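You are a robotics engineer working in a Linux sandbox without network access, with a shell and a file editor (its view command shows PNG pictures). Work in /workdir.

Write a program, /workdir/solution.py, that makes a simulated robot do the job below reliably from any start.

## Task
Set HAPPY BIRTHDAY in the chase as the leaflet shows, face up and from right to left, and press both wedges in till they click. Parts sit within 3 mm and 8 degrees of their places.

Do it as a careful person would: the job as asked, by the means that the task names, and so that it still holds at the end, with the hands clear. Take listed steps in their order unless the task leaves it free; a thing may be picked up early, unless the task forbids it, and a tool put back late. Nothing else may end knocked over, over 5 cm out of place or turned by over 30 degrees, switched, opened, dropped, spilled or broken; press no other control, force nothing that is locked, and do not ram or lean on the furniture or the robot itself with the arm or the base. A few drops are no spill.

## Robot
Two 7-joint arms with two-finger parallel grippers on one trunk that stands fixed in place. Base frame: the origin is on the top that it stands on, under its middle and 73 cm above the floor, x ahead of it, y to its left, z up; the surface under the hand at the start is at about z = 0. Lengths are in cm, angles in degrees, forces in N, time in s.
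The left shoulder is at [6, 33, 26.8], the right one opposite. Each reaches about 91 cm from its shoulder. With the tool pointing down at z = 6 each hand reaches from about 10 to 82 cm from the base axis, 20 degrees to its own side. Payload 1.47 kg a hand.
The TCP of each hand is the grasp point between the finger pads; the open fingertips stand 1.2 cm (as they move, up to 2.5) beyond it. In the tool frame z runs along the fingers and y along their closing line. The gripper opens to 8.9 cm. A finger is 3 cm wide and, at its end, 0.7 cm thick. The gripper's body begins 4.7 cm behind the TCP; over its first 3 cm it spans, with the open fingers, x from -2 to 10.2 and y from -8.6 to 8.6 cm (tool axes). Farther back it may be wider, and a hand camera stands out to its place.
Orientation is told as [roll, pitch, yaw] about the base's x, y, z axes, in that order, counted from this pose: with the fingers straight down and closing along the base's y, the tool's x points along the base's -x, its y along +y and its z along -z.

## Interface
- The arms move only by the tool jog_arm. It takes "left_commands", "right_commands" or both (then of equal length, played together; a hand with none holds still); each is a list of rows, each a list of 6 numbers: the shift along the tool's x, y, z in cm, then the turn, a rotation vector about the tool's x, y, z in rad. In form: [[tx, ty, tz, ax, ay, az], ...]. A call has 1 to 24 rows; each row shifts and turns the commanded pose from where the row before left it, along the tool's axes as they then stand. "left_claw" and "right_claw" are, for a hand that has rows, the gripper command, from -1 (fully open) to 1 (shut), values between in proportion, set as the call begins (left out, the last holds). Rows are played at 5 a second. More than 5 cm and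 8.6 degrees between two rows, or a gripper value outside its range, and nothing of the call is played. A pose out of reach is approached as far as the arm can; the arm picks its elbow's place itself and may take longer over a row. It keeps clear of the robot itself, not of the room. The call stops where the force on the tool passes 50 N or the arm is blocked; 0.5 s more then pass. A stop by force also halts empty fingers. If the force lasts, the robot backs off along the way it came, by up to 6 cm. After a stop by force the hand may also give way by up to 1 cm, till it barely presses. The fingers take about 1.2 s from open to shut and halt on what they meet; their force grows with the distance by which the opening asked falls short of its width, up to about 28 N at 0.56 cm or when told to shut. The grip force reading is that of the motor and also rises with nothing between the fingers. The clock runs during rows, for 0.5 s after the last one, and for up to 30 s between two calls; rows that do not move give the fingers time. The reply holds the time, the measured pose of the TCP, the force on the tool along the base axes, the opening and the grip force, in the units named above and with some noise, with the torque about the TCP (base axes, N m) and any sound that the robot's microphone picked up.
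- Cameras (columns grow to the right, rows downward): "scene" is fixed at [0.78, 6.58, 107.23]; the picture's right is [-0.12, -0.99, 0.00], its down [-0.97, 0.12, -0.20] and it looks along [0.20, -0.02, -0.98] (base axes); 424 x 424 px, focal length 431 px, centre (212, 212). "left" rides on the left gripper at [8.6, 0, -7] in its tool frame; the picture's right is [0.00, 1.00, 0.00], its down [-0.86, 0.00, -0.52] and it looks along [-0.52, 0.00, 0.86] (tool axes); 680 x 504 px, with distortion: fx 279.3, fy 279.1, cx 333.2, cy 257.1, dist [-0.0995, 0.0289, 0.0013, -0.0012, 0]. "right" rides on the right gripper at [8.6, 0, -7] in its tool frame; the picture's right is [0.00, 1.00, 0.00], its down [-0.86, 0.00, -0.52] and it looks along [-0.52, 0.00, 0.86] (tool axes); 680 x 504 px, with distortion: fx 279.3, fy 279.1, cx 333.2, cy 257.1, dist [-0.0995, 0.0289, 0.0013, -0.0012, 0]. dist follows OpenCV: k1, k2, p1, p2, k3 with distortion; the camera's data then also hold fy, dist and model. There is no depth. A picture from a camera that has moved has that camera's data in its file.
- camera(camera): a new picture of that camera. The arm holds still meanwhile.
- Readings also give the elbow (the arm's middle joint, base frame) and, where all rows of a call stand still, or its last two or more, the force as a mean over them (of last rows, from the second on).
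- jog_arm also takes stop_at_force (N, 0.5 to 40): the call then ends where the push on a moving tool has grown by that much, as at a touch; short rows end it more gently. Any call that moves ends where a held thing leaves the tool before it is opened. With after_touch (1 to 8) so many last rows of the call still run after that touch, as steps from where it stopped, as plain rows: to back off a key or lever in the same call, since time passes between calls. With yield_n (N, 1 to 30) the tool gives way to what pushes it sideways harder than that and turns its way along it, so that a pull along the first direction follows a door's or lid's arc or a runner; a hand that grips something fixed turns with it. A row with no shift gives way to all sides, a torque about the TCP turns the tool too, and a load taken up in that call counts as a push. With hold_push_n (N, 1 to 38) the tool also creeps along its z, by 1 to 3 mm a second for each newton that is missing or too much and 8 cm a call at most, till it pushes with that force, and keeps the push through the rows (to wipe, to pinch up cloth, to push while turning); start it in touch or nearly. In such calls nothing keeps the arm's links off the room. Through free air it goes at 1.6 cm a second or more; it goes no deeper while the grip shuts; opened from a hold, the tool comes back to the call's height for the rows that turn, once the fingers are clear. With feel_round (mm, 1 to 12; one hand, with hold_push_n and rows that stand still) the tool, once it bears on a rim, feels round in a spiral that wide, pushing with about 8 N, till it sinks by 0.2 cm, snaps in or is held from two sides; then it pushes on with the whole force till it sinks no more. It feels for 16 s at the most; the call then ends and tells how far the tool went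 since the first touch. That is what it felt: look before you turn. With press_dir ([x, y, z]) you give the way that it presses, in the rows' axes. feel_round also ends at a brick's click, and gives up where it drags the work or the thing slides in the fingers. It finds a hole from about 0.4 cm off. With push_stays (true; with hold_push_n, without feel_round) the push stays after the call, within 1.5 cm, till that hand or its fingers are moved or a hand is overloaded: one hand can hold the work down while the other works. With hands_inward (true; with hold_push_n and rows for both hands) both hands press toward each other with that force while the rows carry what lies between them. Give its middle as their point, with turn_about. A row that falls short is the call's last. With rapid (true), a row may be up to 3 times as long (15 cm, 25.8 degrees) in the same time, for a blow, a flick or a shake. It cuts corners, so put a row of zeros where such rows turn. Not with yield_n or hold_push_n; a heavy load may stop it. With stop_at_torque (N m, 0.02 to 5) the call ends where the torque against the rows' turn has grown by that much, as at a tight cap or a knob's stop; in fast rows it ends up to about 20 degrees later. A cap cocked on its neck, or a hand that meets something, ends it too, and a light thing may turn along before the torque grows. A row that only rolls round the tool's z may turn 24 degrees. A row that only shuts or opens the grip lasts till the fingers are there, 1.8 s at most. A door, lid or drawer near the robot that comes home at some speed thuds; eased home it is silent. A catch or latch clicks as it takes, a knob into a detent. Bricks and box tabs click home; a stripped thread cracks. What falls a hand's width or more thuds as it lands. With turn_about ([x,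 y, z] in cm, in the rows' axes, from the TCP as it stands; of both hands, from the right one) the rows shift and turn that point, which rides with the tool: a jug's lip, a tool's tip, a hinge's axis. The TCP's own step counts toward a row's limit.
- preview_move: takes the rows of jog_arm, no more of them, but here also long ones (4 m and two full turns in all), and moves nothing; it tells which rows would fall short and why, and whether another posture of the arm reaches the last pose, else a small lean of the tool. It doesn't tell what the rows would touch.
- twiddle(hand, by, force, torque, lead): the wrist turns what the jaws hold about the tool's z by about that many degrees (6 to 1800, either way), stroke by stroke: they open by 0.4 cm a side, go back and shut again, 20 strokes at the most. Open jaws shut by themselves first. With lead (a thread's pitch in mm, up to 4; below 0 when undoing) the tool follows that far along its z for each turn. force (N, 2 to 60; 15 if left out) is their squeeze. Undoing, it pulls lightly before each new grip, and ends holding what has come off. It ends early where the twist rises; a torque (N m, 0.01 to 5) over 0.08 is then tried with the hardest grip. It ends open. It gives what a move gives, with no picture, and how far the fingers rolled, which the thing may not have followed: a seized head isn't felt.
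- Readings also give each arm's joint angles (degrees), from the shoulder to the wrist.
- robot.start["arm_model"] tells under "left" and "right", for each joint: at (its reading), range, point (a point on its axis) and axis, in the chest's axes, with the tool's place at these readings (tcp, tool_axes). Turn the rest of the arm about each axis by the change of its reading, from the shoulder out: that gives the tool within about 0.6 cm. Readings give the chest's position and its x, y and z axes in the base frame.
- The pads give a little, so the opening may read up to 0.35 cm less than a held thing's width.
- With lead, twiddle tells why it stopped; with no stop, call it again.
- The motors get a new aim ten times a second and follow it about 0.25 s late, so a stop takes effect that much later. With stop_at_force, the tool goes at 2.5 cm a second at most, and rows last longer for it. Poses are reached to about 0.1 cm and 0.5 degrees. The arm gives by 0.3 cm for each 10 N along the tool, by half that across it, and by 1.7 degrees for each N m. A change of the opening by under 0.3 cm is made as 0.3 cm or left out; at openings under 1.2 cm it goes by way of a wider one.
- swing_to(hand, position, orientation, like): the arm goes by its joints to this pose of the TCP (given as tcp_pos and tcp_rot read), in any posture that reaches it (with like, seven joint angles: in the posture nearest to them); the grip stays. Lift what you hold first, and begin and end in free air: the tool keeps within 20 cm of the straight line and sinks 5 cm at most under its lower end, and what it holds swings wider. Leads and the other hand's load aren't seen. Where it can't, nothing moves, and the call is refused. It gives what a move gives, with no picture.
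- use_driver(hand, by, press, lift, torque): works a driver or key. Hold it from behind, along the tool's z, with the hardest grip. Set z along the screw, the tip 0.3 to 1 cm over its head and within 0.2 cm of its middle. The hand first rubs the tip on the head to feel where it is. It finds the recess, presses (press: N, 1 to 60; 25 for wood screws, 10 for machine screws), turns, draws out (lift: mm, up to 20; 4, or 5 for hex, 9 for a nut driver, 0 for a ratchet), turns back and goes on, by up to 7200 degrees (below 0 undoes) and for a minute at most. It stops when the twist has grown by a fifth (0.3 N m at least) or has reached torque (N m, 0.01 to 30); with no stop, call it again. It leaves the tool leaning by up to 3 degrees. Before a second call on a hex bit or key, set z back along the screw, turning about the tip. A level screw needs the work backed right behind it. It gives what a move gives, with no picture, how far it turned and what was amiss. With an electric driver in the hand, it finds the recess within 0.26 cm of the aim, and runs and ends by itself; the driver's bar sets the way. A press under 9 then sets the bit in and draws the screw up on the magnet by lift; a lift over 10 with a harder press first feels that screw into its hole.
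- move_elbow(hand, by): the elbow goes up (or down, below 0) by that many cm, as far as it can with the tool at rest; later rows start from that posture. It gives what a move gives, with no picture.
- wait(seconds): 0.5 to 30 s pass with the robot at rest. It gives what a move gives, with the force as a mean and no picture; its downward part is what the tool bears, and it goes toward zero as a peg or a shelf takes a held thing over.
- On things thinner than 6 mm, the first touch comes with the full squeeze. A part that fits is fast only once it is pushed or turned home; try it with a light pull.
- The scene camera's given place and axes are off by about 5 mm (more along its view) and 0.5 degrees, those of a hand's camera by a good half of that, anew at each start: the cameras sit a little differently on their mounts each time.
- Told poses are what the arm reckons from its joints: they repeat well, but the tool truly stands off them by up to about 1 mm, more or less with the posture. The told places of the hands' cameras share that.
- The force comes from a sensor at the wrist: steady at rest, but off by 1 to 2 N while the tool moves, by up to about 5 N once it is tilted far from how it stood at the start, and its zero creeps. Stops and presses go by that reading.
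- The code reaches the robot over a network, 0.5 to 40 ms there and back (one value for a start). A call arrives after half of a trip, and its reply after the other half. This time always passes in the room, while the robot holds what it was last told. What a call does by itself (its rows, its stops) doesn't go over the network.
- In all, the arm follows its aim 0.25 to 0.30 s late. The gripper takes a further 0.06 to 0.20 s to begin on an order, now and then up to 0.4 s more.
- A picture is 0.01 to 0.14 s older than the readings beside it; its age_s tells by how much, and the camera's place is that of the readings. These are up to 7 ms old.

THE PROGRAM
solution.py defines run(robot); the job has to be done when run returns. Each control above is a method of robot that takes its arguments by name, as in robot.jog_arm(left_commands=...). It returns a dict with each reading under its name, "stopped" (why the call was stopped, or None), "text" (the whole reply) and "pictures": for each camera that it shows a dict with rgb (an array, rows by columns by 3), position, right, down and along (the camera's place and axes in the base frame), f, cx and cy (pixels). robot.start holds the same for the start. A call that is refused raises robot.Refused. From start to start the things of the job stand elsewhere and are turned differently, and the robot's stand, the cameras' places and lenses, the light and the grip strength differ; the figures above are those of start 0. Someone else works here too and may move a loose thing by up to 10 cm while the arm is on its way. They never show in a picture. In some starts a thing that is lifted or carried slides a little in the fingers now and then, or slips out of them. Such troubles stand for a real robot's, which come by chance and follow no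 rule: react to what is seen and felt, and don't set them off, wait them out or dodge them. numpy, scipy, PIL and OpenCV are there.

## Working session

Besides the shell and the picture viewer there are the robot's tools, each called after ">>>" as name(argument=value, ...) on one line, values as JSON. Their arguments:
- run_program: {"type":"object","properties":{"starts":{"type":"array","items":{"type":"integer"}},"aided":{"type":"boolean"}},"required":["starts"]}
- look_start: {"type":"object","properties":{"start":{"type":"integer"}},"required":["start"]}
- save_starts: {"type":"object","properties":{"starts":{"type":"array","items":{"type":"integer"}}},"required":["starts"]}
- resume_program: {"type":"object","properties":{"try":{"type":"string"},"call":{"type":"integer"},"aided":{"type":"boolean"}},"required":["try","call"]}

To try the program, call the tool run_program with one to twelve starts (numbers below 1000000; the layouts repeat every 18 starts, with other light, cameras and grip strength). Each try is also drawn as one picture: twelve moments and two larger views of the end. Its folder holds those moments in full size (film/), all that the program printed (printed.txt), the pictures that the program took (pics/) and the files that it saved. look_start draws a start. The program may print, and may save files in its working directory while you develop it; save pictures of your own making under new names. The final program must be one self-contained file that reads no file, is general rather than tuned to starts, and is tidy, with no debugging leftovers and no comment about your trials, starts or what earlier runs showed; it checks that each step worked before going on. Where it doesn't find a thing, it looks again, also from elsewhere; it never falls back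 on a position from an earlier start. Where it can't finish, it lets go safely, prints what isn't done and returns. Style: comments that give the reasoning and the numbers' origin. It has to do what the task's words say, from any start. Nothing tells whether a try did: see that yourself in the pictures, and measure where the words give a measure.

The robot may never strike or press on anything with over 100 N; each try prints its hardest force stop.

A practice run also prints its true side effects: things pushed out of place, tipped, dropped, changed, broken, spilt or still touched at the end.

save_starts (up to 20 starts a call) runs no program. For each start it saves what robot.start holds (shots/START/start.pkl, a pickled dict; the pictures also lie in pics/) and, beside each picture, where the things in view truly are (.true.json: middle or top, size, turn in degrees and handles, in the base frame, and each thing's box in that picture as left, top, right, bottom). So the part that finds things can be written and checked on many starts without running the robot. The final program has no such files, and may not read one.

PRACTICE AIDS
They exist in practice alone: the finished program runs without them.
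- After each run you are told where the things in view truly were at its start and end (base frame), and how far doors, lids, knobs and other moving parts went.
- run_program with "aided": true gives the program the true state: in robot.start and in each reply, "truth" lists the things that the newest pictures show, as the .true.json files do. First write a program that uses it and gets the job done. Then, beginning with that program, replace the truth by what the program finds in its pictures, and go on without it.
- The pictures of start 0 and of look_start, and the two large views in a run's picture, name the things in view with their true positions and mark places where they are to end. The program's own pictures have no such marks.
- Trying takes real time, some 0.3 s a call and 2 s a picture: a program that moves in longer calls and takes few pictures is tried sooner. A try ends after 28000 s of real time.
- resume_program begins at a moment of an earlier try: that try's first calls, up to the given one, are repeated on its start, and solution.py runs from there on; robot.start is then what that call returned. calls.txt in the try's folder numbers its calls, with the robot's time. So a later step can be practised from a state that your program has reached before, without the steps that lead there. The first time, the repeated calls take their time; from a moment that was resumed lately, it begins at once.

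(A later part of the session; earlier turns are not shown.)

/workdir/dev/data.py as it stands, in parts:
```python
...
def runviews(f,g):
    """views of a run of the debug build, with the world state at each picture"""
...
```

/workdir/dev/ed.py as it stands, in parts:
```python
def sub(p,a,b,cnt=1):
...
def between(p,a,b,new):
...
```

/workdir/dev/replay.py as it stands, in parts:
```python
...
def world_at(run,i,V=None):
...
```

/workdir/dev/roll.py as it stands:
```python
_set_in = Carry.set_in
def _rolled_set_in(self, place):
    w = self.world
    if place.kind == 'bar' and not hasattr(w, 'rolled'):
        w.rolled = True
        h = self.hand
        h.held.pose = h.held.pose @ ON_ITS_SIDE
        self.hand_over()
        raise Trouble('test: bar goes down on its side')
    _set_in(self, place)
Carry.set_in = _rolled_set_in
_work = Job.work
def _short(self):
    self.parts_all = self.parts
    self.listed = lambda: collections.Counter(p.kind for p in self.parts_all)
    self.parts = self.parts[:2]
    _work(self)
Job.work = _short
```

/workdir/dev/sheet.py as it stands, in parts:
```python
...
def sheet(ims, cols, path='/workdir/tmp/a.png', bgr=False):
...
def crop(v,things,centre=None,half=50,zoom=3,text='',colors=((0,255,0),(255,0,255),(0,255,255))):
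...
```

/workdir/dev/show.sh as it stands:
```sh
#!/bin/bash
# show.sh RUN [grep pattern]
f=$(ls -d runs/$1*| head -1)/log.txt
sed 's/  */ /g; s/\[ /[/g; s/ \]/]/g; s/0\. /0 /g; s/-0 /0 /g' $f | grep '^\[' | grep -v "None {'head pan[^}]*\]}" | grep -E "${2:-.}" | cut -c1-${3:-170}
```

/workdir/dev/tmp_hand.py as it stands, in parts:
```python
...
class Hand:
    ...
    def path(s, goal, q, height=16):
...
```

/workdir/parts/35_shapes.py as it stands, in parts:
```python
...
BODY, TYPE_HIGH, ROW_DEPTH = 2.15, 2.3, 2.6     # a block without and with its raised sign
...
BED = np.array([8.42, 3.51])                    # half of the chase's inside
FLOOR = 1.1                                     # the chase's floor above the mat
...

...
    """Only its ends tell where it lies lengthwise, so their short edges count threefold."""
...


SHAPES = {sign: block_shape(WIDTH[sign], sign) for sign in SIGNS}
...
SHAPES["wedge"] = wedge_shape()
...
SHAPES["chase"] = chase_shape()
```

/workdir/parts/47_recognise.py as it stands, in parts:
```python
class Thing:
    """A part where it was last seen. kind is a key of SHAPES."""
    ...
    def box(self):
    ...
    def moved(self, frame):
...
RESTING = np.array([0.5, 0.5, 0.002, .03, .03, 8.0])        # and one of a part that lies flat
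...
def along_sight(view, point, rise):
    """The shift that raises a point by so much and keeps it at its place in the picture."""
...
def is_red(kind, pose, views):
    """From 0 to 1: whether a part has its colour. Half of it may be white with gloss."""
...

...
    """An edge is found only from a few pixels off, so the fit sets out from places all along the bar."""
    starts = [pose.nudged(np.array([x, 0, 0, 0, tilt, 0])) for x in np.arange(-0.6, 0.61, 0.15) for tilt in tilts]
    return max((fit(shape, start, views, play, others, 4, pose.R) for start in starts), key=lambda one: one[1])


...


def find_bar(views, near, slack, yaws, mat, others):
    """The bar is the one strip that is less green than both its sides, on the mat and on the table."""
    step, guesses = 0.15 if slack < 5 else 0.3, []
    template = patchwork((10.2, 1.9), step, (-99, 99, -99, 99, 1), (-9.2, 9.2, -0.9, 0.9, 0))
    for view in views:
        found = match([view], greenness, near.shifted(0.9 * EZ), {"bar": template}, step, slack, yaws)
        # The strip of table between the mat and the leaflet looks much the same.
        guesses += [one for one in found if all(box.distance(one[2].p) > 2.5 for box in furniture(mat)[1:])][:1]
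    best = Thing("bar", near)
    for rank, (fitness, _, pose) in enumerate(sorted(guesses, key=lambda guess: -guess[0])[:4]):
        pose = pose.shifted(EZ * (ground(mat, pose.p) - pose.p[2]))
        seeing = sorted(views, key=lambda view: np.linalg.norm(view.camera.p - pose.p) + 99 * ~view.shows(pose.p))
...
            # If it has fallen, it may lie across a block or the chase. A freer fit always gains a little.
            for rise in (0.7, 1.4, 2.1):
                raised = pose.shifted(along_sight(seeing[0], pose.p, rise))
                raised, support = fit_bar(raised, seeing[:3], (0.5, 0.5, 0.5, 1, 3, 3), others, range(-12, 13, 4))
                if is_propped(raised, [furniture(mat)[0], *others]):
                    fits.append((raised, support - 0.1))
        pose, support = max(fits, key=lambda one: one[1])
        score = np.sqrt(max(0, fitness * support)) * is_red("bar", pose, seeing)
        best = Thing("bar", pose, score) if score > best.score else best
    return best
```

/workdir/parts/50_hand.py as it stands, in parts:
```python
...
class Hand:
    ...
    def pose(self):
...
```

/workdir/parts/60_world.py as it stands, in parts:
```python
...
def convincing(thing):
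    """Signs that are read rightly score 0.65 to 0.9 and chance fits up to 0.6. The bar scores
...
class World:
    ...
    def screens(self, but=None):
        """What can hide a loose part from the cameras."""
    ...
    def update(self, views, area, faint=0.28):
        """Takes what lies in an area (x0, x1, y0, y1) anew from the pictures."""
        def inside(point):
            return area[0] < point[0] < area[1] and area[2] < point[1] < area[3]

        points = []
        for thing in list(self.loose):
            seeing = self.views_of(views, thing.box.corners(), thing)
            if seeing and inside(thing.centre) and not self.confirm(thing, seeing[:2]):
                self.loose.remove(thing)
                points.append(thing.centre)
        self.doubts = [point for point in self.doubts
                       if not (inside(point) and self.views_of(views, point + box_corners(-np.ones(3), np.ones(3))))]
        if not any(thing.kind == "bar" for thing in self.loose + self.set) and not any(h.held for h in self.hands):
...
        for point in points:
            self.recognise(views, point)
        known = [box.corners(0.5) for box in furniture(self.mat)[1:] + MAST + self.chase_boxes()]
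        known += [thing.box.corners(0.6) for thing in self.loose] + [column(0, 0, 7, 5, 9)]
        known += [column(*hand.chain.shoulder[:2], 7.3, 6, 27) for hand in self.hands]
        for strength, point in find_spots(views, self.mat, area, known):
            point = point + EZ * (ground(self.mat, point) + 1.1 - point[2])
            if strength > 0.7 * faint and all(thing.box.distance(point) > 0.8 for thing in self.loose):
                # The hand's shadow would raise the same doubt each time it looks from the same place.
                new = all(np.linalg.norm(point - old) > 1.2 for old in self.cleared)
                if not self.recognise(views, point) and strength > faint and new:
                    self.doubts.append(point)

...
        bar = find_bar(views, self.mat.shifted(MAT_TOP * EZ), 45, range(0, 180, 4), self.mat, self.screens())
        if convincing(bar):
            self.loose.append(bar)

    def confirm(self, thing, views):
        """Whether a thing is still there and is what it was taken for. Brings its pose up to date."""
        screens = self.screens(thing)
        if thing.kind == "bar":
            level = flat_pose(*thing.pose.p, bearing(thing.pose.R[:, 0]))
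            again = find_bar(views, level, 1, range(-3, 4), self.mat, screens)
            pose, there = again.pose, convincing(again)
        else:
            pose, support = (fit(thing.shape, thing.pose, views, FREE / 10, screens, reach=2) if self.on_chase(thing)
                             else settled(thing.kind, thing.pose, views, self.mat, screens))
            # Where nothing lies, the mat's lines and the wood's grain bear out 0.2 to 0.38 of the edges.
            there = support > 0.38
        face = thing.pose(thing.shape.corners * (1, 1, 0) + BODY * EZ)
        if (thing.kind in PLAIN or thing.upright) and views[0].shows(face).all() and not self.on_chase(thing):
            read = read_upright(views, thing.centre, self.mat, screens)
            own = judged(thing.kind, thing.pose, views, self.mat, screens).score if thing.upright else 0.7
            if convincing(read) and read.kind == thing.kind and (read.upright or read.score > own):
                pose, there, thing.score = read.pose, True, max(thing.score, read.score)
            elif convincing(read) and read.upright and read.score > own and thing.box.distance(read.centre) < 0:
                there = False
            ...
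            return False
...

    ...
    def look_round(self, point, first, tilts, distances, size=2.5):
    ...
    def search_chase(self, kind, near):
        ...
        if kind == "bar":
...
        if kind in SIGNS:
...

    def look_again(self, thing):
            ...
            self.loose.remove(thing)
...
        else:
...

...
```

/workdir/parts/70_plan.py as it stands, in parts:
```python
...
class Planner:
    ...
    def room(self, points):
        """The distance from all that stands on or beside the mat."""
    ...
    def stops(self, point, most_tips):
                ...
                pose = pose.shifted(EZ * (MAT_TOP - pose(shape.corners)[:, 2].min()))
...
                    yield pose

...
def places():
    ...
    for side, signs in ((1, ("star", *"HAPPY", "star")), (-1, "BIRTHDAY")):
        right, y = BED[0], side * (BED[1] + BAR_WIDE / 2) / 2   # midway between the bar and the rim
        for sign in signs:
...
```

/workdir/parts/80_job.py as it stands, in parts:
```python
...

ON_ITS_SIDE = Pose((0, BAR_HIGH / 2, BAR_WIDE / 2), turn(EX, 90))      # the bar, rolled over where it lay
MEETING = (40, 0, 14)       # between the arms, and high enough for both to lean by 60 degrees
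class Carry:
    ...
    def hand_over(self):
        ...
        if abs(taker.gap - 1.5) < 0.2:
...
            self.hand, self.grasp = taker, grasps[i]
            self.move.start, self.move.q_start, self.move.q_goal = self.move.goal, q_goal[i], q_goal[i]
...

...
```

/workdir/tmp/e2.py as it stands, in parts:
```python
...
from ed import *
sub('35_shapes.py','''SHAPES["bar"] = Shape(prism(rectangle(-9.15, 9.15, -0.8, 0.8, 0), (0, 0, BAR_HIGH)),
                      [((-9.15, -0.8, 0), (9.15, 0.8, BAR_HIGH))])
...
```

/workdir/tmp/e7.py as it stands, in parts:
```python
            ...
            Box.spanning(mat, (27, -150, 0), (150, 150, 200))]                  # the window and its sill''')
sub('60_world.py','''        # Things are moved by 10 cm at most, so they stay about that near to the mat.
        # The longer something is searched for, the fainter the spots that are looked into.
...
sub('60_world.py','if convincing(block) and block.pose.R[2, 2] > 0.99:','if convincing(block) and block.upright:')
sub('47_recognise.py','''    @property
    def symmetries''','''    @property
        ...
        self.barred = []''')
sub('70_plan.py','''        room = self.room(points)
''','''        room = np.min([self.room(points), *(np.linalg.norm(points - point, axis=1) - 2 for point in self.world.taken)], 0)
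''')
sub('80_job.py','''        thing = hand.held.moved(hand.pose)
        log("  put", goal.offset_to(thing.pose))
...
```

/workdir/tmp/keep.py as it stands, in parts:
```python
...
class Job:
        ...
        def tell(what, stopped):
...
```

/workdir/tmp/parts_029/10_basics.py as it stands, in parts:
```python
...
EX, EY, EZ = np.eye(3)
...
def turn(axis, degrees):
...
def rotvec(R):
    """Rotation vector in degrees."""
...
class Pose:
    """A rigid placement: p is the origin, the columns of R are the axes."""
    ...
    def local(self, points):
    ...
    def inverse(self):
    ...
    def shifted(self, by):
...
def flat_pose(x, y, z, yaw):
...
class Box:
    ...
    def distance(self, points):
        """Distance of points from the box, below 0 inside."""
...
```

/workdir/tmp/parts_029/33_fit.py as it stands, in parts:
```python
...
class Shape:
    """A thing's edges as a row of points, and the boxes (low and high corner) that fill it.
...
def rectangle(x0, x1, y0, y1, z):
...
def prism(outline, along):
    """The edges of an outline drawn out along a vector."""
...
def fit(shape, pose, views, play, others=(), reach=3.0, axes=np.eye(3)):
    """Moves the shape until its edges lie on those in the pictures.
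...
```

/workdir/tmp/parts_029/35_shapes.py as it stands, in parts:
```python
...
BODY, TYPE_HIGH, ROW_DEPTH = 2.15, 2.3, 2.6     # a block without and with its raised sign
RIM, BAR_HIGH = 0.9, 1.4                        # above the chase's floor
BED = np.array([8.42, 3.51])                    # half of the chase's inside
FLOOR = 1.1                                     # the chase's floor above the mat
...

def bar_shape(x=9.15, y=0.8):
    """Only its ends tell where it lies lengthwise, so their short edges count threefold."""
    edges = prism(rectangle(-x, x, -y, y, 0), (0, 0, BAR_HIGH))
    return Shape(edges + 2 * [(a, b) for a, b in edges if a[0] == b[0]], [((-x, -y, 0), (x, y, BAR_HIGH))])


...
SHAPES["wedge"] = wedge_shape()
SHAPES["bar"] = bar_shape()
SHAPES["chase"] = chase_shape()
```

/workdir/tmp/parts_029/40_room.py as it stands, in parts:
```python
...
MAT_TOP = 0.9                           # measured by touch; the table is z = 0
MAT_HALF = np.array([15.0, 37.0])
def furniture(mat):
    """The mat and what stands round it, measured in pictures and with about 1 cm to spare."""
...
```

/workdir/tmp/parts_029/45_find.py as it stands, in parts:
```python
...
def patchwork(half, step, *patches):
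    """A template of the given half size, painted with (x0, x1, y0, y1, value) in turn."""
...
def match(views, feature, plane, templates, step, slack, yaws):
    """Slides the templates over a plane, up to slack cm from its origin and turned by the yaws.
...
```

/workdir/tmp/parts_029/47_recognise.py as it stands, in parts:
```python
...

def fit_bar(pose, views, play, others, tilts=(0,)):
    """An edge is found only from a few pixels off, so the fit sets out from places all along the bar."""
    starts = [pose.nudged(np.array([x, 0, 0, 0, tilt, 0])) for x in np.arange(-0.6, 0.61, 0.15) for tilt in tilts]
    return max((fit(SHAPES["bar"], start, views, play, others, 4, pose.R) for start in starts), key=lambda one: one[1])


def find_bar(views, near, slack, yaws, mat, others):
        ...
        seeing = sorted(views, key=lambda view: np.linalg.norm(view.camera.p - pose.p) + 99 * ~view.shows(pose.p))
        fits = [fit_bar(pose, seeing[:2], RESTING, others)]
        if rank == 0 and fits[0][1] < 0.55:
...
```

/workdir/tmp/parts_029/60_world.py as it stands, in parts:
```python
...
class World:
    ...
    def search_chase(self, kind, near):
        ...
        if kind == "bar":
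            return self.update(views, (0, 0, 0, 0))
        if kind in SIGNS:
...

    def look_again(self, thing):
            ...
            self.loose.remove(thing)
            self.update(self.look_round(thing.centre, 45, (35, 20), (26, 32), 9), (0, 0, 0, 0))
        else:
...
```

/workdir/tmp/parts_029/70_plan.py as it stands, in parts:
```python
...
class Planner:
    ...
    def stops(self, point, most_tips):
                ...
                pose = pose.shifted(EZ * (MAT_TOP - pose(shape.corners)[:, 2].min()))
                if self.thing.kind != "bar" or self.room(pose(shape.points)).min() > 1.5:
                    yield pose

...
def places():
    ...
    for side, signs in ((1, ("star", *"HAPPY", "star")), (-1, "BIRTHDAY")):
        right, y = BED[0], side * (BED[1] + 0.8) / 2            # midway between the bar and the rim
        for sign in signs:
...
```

View /workdir/tmp/a.png

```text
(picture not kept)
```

```bash
cd /workdir && python3 - <<'E'
import sys; sys.path.insert(0,'dev')
from ed import *
sub('80_job.py','''            taker.held, giver.held = giver.held.moved(taker.pose.inverse() @ giver.pose), None
''','''            taker.held, giver.held = Thing("bar", grasps[i].tool.inverse(), giver.held.score), None
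''')
sub('35_shapes.py','''def bar_shape(x=9.15, y=0.8):''','''def bar_shape(y, high, x=9.15):''')
sub('35_shapes.py','''    edges = prism(rectangle(-x, x, -y, y, 0), (0, 0, BAR_HIGH))
    return Shape(edges + 2 * [(a, b) for a, b in edges if a[0] == b[0]], [((-x, -y, 0), (x, y, BAR_HIGH))])''','''    edges = prism(rectangle(-x, x, -y, y, 0), (0, 0, high))
    return Shape(edges + 2 * [(a, b) for a, b in edges if a[0] == b[0]], [((-x, -y, 0), (x, y, high))])''')
sub('35_shapes.py','''SHAPES["bar"] = bar_shape()
''','''SHAPES["bar"] = bar_shape(BAR_WIDE / 2, BAR_HIGH)
ROLLED_BAR = bar_shape(BAR_HIGH / 2, BAR_WIDE)
''')
sub('35_shapes.py','''RIM, BAR_HIGH = 0.9, 1.4                        # above the chase's floor
''','''RIM, BAR_HIGH, BAR_WIDE = 0.9, 1.4, 1.6         # heights are above the chase's floor
''')
sub('80_job.py','''Pose((0, BAR_HIGH / 2, 0.8), turn(EX, 90))     #''','''Pose((0, BAR_HIGH / 2, BAR_WIDE / 2), turn(EX, 90))      #''')
sub('70_plan.py','''(BED[1] + 0.8) / 2            #''','''(BED[1] + BAR_WIDE / 2) / 2   #''')
sub('47_recognise.py','''def fit_bar(pose, views, play, others, tilts=(0,)):''','''def fit_bar(pose, views, play, others, tilts=(0,), shape=SHAPES["bar"]):''')
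sub('47_recognise.py','''fit(SHAPES["bar"], start, views, play, others, 4, pose.R)''','''fit(shape, start, views, play, others, 4, pose.R)''')
between('47_recognise.py','''        fits = [fit_bar(pose, seeing[:2], RESTING, others)]''','''        pose, support = max(fits''','''        # Whether it lies on its side is left for the fingers to tell.
        fits = [fit_bar(pose, seeing[:2], RESTING, others, shape=shape) for shape in (SHAPES["bar"], ROLLED_BAR)]
        if rank == 0 and max(fits[0][1], fits[1][1]) < 0.55:
            # If it has fallen, it may lie across a block or the chase. A freer fit always gains a little.
            for rise in (0.7, 1.4, 2.1):
                raised = pose.shifted(along_sight(seeing[0], pose.p, rise))
                raised, support = fit_bar(raised, seeing[:3], (0.5, 0.5, 0.5, 1, 3, 3), others, range(-12, 13, 4))
                if is_propped(raised, others):
                    fits.append((raised, support - 0.1))
''')
sub('47_recognise.py','''def find_bar(views''','''def is_propped(pose, others):
    """Whether the bar can lie so: on something, and in nothing by more than a fit's error."""
    underside = pose(np.arange(-9, 9.1, 0.5)[:, None] * EX)
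    return abs(np.min([underside[:, 2], *(box.distance(underside) for box in others)])) < 0.4


def find_bar(views''')
sub('47_recognise.py','''is_propped(raised, others)''','''is_propped(raised, [furniture(mat)[0], *others])''')
between('60_world.py','''        if not any(thing.kind == "bar" for thing in self.loose + self.set)''','''        for point in points:''','''        if not any(thing.kind == "bar" for thing in self.loose + self.set) and not any(h.held for h in self.hands):
            self.seek_bar(views)
''')
sub('60_world.py','''    def confirm(self, thing, views):''','''    def seek_bar(self, views):
        bar = find_bar(views, self.mat.shifted(MAT_TOP * EZ), 45, range(0, 180, 4), self.mat, self.screens())
        if convincing(bar):
            self.loose.append(bar)

    def confirm(self, thing, views):''')
sub('60_world.py','''            return self.update(views, (0, 0, 0, 0))''','''            return self.seek_bar(views)''')
sub('60_world.py','''            self.update(self.look_round(thing.centre, 45, (35, 20), (26, 32), 9), (0, 0, 0, 0))''','''            self.seek_bar(self.look_round(thing.centre, 45, (35, 20), (26, 32), 9))''')
sub('70_plan.py','''                if self.thing.kind != "bar" or self.room(pose(shape.points)).min() > 1.5:
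''','''                points = pose(shape.points)
                on_mat = (abs(self.world.mat.local(points)[:, :2]) < MAT_HALF + 3).all()
                if self.thing.kind != "bar" or on_mat and self.room(points).min() > 1.5:
''')
E
sed -n '/^class Box/,$p' parts/10_basics.py; python3 dev/build.py dev/debug.py; cat > dev/t_bar.py <<'E'
import sys,time; sys.path.insert(0,'/workdir/dev')
from replay import *
for a in sys.argv[1:]:
    run,ps=a.split(':'); V=runviews(run,G)
    for p in ps.split(','):
        lo,hi=map(int,(p.split('-')*2)[:2]); w,_=world_at(run,hi-1,V); w.loose=[t for t in w.loose if t.kind!='bar']; t0=time.time()
        b=find_bar(V[lo-1:hi],w.mat.shifted(MAT_TOP*EZ),45,range(0,180,4),w.mat,w.screens())
        print(run,p,round(b.score,2),b.centre,rotvec(b.pose.R),round(time.time()-t0,1))
E
python3 dev/t_bar.py 030_start4:22,23-30,36,42,58,67,80,81 030_start11:21,22,38,42,44,51,64,77,96
```

```text
class Box:
    """A solid, as an obstacle and as something that hides what lies behind it."""

    def __init__(self, pose, half):
        self.pose, self.half = pose, np.array(half, float)

    @staticmethod
    def spanning(frame, low, high):
        low, high = np.array(low, float), np.array(high, float)
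        return Box(frame @ Pose((low + high) / 2), (high - low) / 2)

    def corners(self, margin=0.0):
        return self.pose(box_corners(-self.half - margin, self.half + margin))

    def distance(self, points):
        """Distance of points from the box, below 0 inside."""
        d = abs(self.pose.local(points)) - self.half
        return np.linalg.norm(np.maximum(d, 0), axis=-1) + np.minimum(d.max(-1), 0)

    def hides(self, points, eye):
        """Whether the line of sight to each point passes through it; its own skin is seen."""
        a, half = self.pose.local(points), self.half - 0.02
        way = self.pose.local(eye) - a + 1e-9
        enter, leave = np.sort([(-half - a) / way, (half - a) / way], axis=0)
        return np.maximum(enter.max(-1), 0) < np.minimum(leave.min(-1), 1)
030_start4 22 0.61 [23.33 17.39  1.6 ] [0.   0.01 0.14] 0.6
030_start4 23-30 0.69 [23.44 17.2   1.6 ] [-0.   -0.01  0.2 ] 4.8
030_start4 36 0.6 [23.31 17.39  1.6 ] [0.   0.01 0.16] 0.6
030_start4 42 0.57 [21.67 17.35  1.6 ] [ 0.    0.   -0.15] 5.7
030_start4 58 0.66 [23.27 17.31  1.6 ] [ 0.   -0.01  0.24] 0.6
030_start4 67 0.61 [23.3  17.38  1.6 ] [0.   0.01 0.14] 0.6
030_start4 80 0.61 [23.32 17.41  1.6 ] [-0.    0.    0.12] 0.6
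030_start4 81 0.63 [23.3  17.37  1.6 ] [0.   0.01 0.12] 0.5
030_start11 21 0.68 [23.53 15.98  1.6 ] [-0.   -0.01 -0.07] 0.5
030_start11 22 0.38 [38.13  3.16  1.6 ] [-0.    0.   88.61] 0.4
030_start11 38 0.57 [23.55 16.06  1.6 ] [ 0.01 -0.01  0.48] 0.7
030_start11 42 0.38 [38.22  0.06  1.6 ] [-0.    0.   86.62] 0.4
030_start11 44 0.36 [38.15  0.34  1.6 ] [-0.    0.   86.82] 0.3
030_start11 51 0.38 [38.13  0.07  1.6 ] [ 0.   -0.   87.21] 0.4
030_start11 64 0.58 [23.54 16.02  1.6 ] [-0.   -0.01  0.33] 0.5
030_start11 77 0.34 [37.32  1.69  2.53] [-0.04  1.55 82.98] 3.9
030_start11 96 0.27 [37.37  1.34  2.49] [ 0.36  1.21 83.91] 3.8
```

```bash
cd /workdir && cat > tmp/z.py <<'E'
import sys,time; sys.path.insert(0,'/workdir/dev')
from replay import *
ims=[]
for run,ps,true in (('030_start4',(22,36,42,58,81),flat_pose(23.3,17.3,.9,0)),('030_start11',(21,22,38,42,44,51,64,77,96),flat_pose(23.55,16,.9,0))):
    V=runviews(run,G)
    for p in ps:
        w,_=world_at(run,p-1,V); w.loose=[t for t in w.loose if t.kind!='bar']; v=V[p-1]
        template = patchwork((10.2, 1.9), .15, (-99, 99, -99, 99, 1), (-9.2, 9.2, -0.9, 0.9, 0))
        f=match([v], greenness, true.shifted(0.9 * EZ), {"bar": template}, .15, 1, range(-3,4))[0]
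        b=find_bar([v],true,1,range(-3,4),w.mat,w.screens())
        print(run,p,'fitness',round(f[0],2),'score',round(b.score,2),b.centre,[round(fit_bar(b.pose,[v],RESTING,w.screens(),shape=s)[1],2) for s in (SHAPES['bar'],ROLLED_BAR)],is_red('bar',b.pose,[v]))
        if p in(22,42,44,77,96,81): ims.append(crop(v,[b],b.centre,half=200,zoom=1,text=run+str(p)))
sheet(ims,4)
E
python3 tmp/z.py
```

```text
030_start4 22 fitness 0.61 score 0.6 [23.34 17.39  1.6 ] [np.float64(0.44), np.float64(0.6)] 1.0
030_start4 36 fitness 0.6 score 0.59 [23.31 17.39  1.6 ] [np.float64(0.43), np.float64(0.59)] 1.0
030_start4 42 fitness 0.63 score 0.62 [23.3  17.35  1.6 ] [np.float64(0.53), np.float64(0.61)] 1.0
030_start4 58 fitness 0.7 score 0.66 [23.27 17.31  1.6 ] [np.float64(0.53), np.float64(0.63)] 1.0
030_start4 81 fitness 0.63 score 0.63 [23.3  17.37  1.6 ] [np.float64(0.45), np.float64(0.62)] 1.0
030_start11 21 fitness 0.7 score 0.68 [23.53 15.98  1.6 ] [np.float64(0.46), np.float64(0.66)] 1.0
030_start11 22 fitness 0.59 score 0.59 [23.51 16.    1.6 ] [np.float64(0.44), np.float64(0.58)] 1.0
030_start11 38 fitness 0.6 score 0.57 [23.55 16.06  1.6 ] [np.float64(0.49), np.float64(0.55)] 1.0
030_start11 42 fitness 0.59 score 0.58 [23.54 16.02  1.6 ] [np.float64(0.47), np.float64(0.56)] 1.0
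030_start11 44 fitness 0.57 score 0.57 [23.5  16.02  1.6 ] [np.float64(0.41), np.float64(0.57)] 1.0
030_start11 51 fitness 0.58 score 0.56 [23.53 16.05  1.6 ] [np.float64(0.43), np.float64(0.55)] 1.0
030_start11 64 fitness 0.59 score 0.58 [23.54 16.02  1.6 ] [np.float64(0.42), np.float64(0.57)] 1.0
030_start11 77 fitness 0.58 score 0.59 [23.54 16.03  1.6 ] [np.float64(0.43), np.float64(0.59)] 1.0
030_start11 96 fitness 0.59 score 0.6 [23.52 16.06  1.6 ] [np.float64(0.55), np.float64(0.61)] 1.0
```

View /workdir/tmp/a.png

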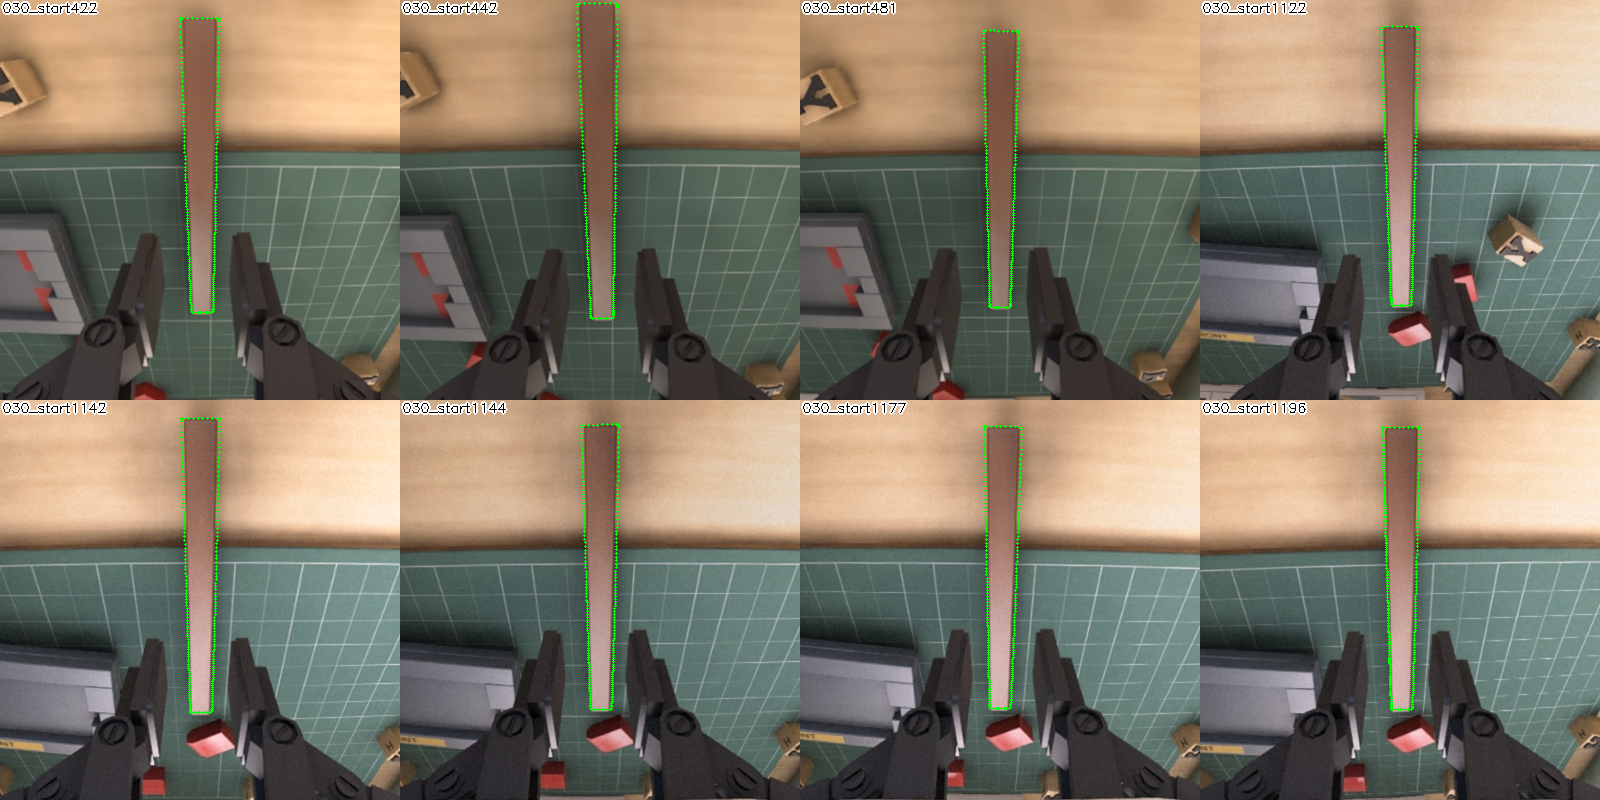

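```bash
cd /workdir && python3 - <<'E'
import sys; sys.path.insert(0,'dev')
from ed import *
sub('60_world.py','''            pose, there = again.pose, convincing(again)
''','''            # Over the bare table it stands out less; the chase's rim, its nearest double, scores under 0.4.
            pose, there = again.pose, again.score > 0.45
''')
E
python3 dev/build.py dev/debug.py dev/roll.py
```

```text
(no output)
```

>>> run_program(starts=[4,11,6], aided=true)

```text
start 4: the program ran to its end; ended at 207 s after 131 calls; force stops 0; side effects: none; picture: runs/031_start4/film.png
truly, at the start (base frame, cm): type chase middle [29.5, -2.0, 1.9], turned -90.0 degrees; spacing bar middle [44.3, -1.3, 1.6], turned 89.0 degrees; star block middle [40.5, -16.4, 2.1], turned 17.0 degrees; letter h block middle [47.2, 34.7, 2.1], turned -177.0 degrees; letter a block middle [18.8, -2.2, 1.6], turned -52.0 degrees; letter p block middle [42.3, 32.4, 2.1], turned -174.0 degrees; letter p block middle [48.3, -32.3, 2.1], turned 80.0 degrees; letter y block middle [10.7, 23.6, 1.2], turned 177.0 degrees; star block middle [25.0, 32.4, 2.1], turned -93.0 degrees; letter b block middle [48.4, 26.0, 2.1], turned 37.0 degrees; letter i block middle [45.5, -24.1, 2.1], turned -54.0 degrees; letter r block middle [15.7, -22.8, 1.2], turned -96.0 degrees; letter t block middle [26.6, -28.1, 2.1], turned 33.0 degrees; letter h block middle [31.4, -35.3, 2.1], turned -101.0 degrees; letter d block middle [43.7, -30.6, 2.1], turned 128.0 degrees; letter a block middle [33.5, -26.1, 2.1], turned 56.0 degrees
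truly, at the end (base frame, cm): type chase middle [29.5, -2.0, 1.9], turned -90.0 degrees; spacing bar middle [29.5, -2.0, 2.7], turned -90.0 degrees; star block middle [31.6, -9.0, 3.2], turned -90.0 degrees; letter h block middle [47.2, 34.7, 2.1], turned -177.0 degrees; letter a block middle [18.8, -2.2, 1.6], turned -52.0 degrees; letter p block middle [42.3, 32.4, 2.1], turned -174.0 degrees; letter p block middle [48.3, -32.3, 2.1], turned 80.0 degrees; letter y block middle [10.7, 23.6, 1.2], turned 177.0 degrees; star block middle [25.0, 32.4, 2.1], turned -93.0 degrees; letter b block middle [48.4, 26.0, 2.1], turned 37.0 degrees; letter i block middle [45.5, -24.1, 2.1], turned -54.0 degrees; letter r block middle [15.7, -22.8, 1.2], turned -96.0 degrees; letter t block middle [26.6, -28.1, 2.1], turned 33.0 degrees; letter h block middle [31.4, -35.3, 2.1], turned -101.0 degrees; letter d block middle [43.7, -30.6, 2.1], turned 128.0 degrees; letter a block middle [33.5, -26.1, 2.1], turned 56.0 degrees
Trying again: test: bar goes down on its side
HAPPY BIRTHDAY is set and both wedges have clicked.

start 11: the program ran to its end; ended at 483 s after 216 calls; force stops 0; side effects: none; picture: runs/031_start11/film.png
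truly, at the start (base frame, cm): type chase middle [32.0, -0.6, 1.9], turned 84.0 degrees; spacing bar middle [41.0, -2.0, 1.6], turned -90.0 degrees; star block middle [39.8, -14.7, 2.1], turned -140.0 degrees; letter h block middle [38.2, 33.9, 2.1], turned 164.0 degrees; letter a block middle [10.1, 3.1, 1.2], turned -129.0 degrees; letter p block middle [46.0, 22.0, 2.1], turned -13.0 degrees; letter p block middle [46.8, -28.4, 2.1], turned 98.0 degrees; letter y block middle [26.5, 23.7, 2.1], turned 148.0 degrees; star block middle [21.8, 32.7, 2.1], turned 12.0 degrees; letter b block middle [47.2, 26.3, 2.1], turned 176.0 degrees; letter i block middle [47.5, 3.5, 2.1], turned 38.0 degrees; letter r block middle [12.6, -13.3, 1.2], turned -82.0 degrees; letter t block middle [21.6, -27.3, 2.1], turned 65.0 degrees; letter h block middle [32.3, -35.3, 2.1], turned -68.0 degrees; letter d block middle [46.2, -35.7, 2.1], turned 121.0 degrees; letter a block middle [40.1, -31.2, 2.1], turned 10.0 degrees
truly, at the end (base frame, cm): type chase middle [32.0, -0.6, 1.9], turned 84.0 degrees; spacing bar middle [32.0, 0.0, 3.3], turned -96.0 degrees; star block middle [39.8, -14.7, 2.1], turned -140.0 degrees; letter h block middle [38.2, 33.9, 2.1], turned 164.0 degrees; letter a block middle [10.1, 3.1, 1.2], turned -129.0 degrees; letter p block middle [46.0, 22.0, 2.1], turned -13.0 degrees; letter p block middle [46.8, -28.4, 2.1], turned 98.0 degrees; letter y block middle [26.5, 23.7, 2.1], turned 148.0 degrees; star block middle [21.8, 32.7, 2.1], turned 12.0 degrees; letter b block middle [47.2, 26.3, 2.1], turned 176.0 degrees; letter i block middle [47.5, 3.5, 2.1], turned 38.0 degrees; letter r block middle [12.6, -13.3, 1.2], turned -82.0 degrees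; letter t block middle [21.6, -27.3, 2.1], turned 65.0 degrees; letter h block middle [32.3, -35.3, 2.1], turned -68.0 degrees; letter d block middle [46.2, -35.7, 2.1], turned 121.0 degrees; letter a block middle [40.1, -31.2, 2.1], turned 10.0 degrees
Trying again: test: bar goes down on its side
Trying again: neither hand can take the bar
Trying again: neither hand can take the bar
Trying again: neither hand can take the bar
Giving up: the bar is nowhere to be found
Not done: bar, star.

start 6: the program ran to its end; ended at 267 s after 167 calls; force stops 0; side effects: none; picture: runs/031_start6/film.png
truly, at the start (base frame, cm): type chase middle [24.5, -17.0, 1.9], turned -90.0 degrees; spacing bar middle [42.1, 2.2, 1.6], turned -106.0 degrees; star block middle [40.9, -27.3, 2.1], turned -52.0 degrees; letter h block middle [34.1, 8.4, 2.1], turned -113.0 degrees; letter a block middle [12.5, -12.5, 1.0], turned -168.0 degrees; letter p block middle [26.7, 17.4, 2.1], turned 148.0 degrees; letter p block middle [43.6, -41.8, 2.1], turned -163.0 degrees; letter y block middle [15.9, 5.3, 2.1], turned 77.0 degrees; star block middle [8.4, 12.2, 1.2], turned -153.0 degrees; letter b block middle [43.2, 19.9, 2.1], turned 150.0 degrees; letter i block middle [43.8, -19.7, 2.1], turned -69.0 degrees; letter t block middle [3.3, -20.4, 1.2], turned -145.0 degrees; letter h block middle [38.5, -51.9, 2.1], turned -6.0 degrees; letter d block middle [31.6, -53.0, 2.1], turned -73.0 degrees; letter a block middle [33.4, -44.8, 2.1], turned 117.0 degrees; letter y block middle [10.0, -9.4, 1.2], turned 137.0 degrees
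truly, at the end (base frame, cm): type chase middle [24.5, -17.0, 1.9], turned -90.0 degrees; spacing bar middle [24.5, -17.0, 2.7], turned 90.0 degrees; star block middle [26.6, -24.1, 3.2], turned 91.0 degrees; letter h block middle [34.1, 8.4, 2.1], turned -113.0 degrees; letter a block middle [12.5, -12.5, 1.0], turned -168.0 degrees; letter p block middle [26.7, 17.4, 2.1], turned 148.0 degrees; letter p block middle [43.6, -41.8, 2.1], turned -163.0 degrees; letter y block middle [15.9, 5.3, 2.1], turned 77.0 degrees; star block middle [8.4, 12.2, 1.2], turned -153.0 degrees; letter b block middle [43.2, 19.9, 2.1], turned 150.0 degrees; letter i block middle [43.8, -19.7, 2.1], turned -69.0 degrees; letter t block middle [3.3, -20.4, 1.2], turned -145.0 degrees; letter h block middle [38.5, -51.9, 2.1], turned -6.0 degrees; letter d block middle [31.6, -53.0, 2.1], turned -73.0 degrees; letter a block middle [33.4, -44.8, 2.1], turned 117.0 degrees; letter y block middle [10.0, -9.4, 1.2], turned 137.0 degrees
Trying again: test: bar goes down on its side
HAPPY BIRTHDAY is set and both wedges have clicked.
```

```bash
cd /workdir && dev/show.sh 031_start11 . 150 | sed -n '3,50p'; dev/show.sh 031_start6 "held|feel|felt|gripped|sits" 110 | head -22
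```

```text
[48 p19 89s] gripped False 1.6 1.6
[53 p19 98s] ! other posture [34. -24. 0 156. 73. 19. 179.] [12. -25. 20 155. 80 28. 175.]
[58 p19 111s] TROUBLE test: bar goes down on its side
[64 p20 120s] held 0.54 0.75 [-0.68 0.02 -1.18 0 -0.05 -0.01]
[65 p20 124s] put [-0.03 0.02 -0.24 -0.2 -0.05 -0.08]
[70 p21 128s] pick bar right False 0.86 [0 0 0 0 0 0.] [31.95 -0.64 2.7] True 0.3
[70 p21 128s] make room bar [32.29 3.28 1.6] []
[80 p26 141s] TROUBLE neither hand can take the bar
[80 p26 141s] looking for bar ['wedge', 'wedge', 'star', 'D', 'B', 'star', 'P', 'H', 'P', 'A', 'Y', 'I', 'T', 'Y', 'H', 'A', 'R'] []
[99 p35 193s] make room bar [31.95 2.68 1.6] []
[110 p40 208s] TROUBLE neither hand can take the bar
[110 p40 208s] looking for bar ['wedge', 'wedge', 'star', 'D', 'B', 'star', 'P', 'H', 'P', 'A', 'Y', 'I', 'T', 'Y', 'H', 'A', 'R'] []
[120 p45 243s] looking for bar ['wedge', 'wedge', 'star', 'D', 'B', 'star', 'P', 'H', 'P', 'A', 'Y', 'I', 'T', 'Y', 'H', 'A', 'R'] []
[144 p54 314s] make room bar [32.22 2.94 1.6] []
[155 p59 329s] TROUBLE neither hand can take the bar
[155 p59 329s] looking for bar ['wedge', 'wedge', 'star', 'D', 'B', 'star', 'P', 'H', 'P', 'A', 'Y', 'I', 'T', 'Y', 'H', 'A', 'R'] []
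[174 p68 384s] looking for bar ['wedge', 'wedge', 'star', 'D', 'B', 'star', 'P', 'H', 'P', 'A', 'Y', 'I', 'T', 'Y', 'H', 'A', 'R'] []
[213 p82 479s] examined [58.4 39.3 1.1] 3 [('T', 0.39), ('I', 0.29), ('wedge', 0.0), ('narrow block', 0.31)]
[213 p82 479s] looking for bar ['wedge', 'wedge', 'star', 'D', 'B', 'star', 'P', 'H', 'P', 'A', 'Y', 'I', 'T', 'Y', 'H', 'A', 'R'] []
[216 p84 483s] end
[75 p27 124s] gripped False 1.6 1.6
[92 p28 151s] held 0.5 0.68 [0.94 0.04 -1.34 -0.01 -1.36 0.33]
[106 p30 170s] gripped False 1.41 1.6
[124 p31 202s] held 0.74 0.74 [0.21 0.04 -0.17 0 -0.98 0.19]
[126 p31 206s] feel [0 0 0.] True [0 0.02 0.71] F [-0.1 -0.3 1.6]
[127 p31 206s] ! jog_arm stopped in row 1 (right hand): it sank and bears again, or is held from two sides; th
[127 p31 211s] felt [0.16 0.01 -0.22]
[130 p32 214s] sits bar [1.8 -0.21]
[139 p33 227s] gripped False 2.62 2.6
[148 p34 238s] gripped False 2.59 2.6
[152 p35 244s] held 0.53 0.53 [0.05 -0.03 0.04 0.01 -0.07 -0.02]
[154 p35 248s] feel [-0.7 0.35 0.43] True [-0.65 0.4 0.93] F [0.6 0.2 0.1]
[156 p35 252s] feel [-0.7 -0.5 1.1] True [-0.69 -0.11 1.12] F [0.49 1.2 -0.3]
[157 p35 254s] feel [-0.7 -0.06 0.4] False [-0.65 -0.06 0.38] F [0.59 0.7 -0.2]
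[158 p35 256s] feel [0.3 -0.06 0.4] True [-0.09 -0.07 0.38] F [-0.21 1.2 -0.7]
[162 p36 260s] sits star [1.6 -0.02]
[164 p37 264s] sits bar [1.66 0.03]
[164 p37 264s] sits star [1.72 -0.01]
```

```bash
cd /workdir && python3 dev/pv.py 031_start11 20f 21f 22f 23f 24f 25f 2>&1 | tail -2
```

```text
(no output)
```

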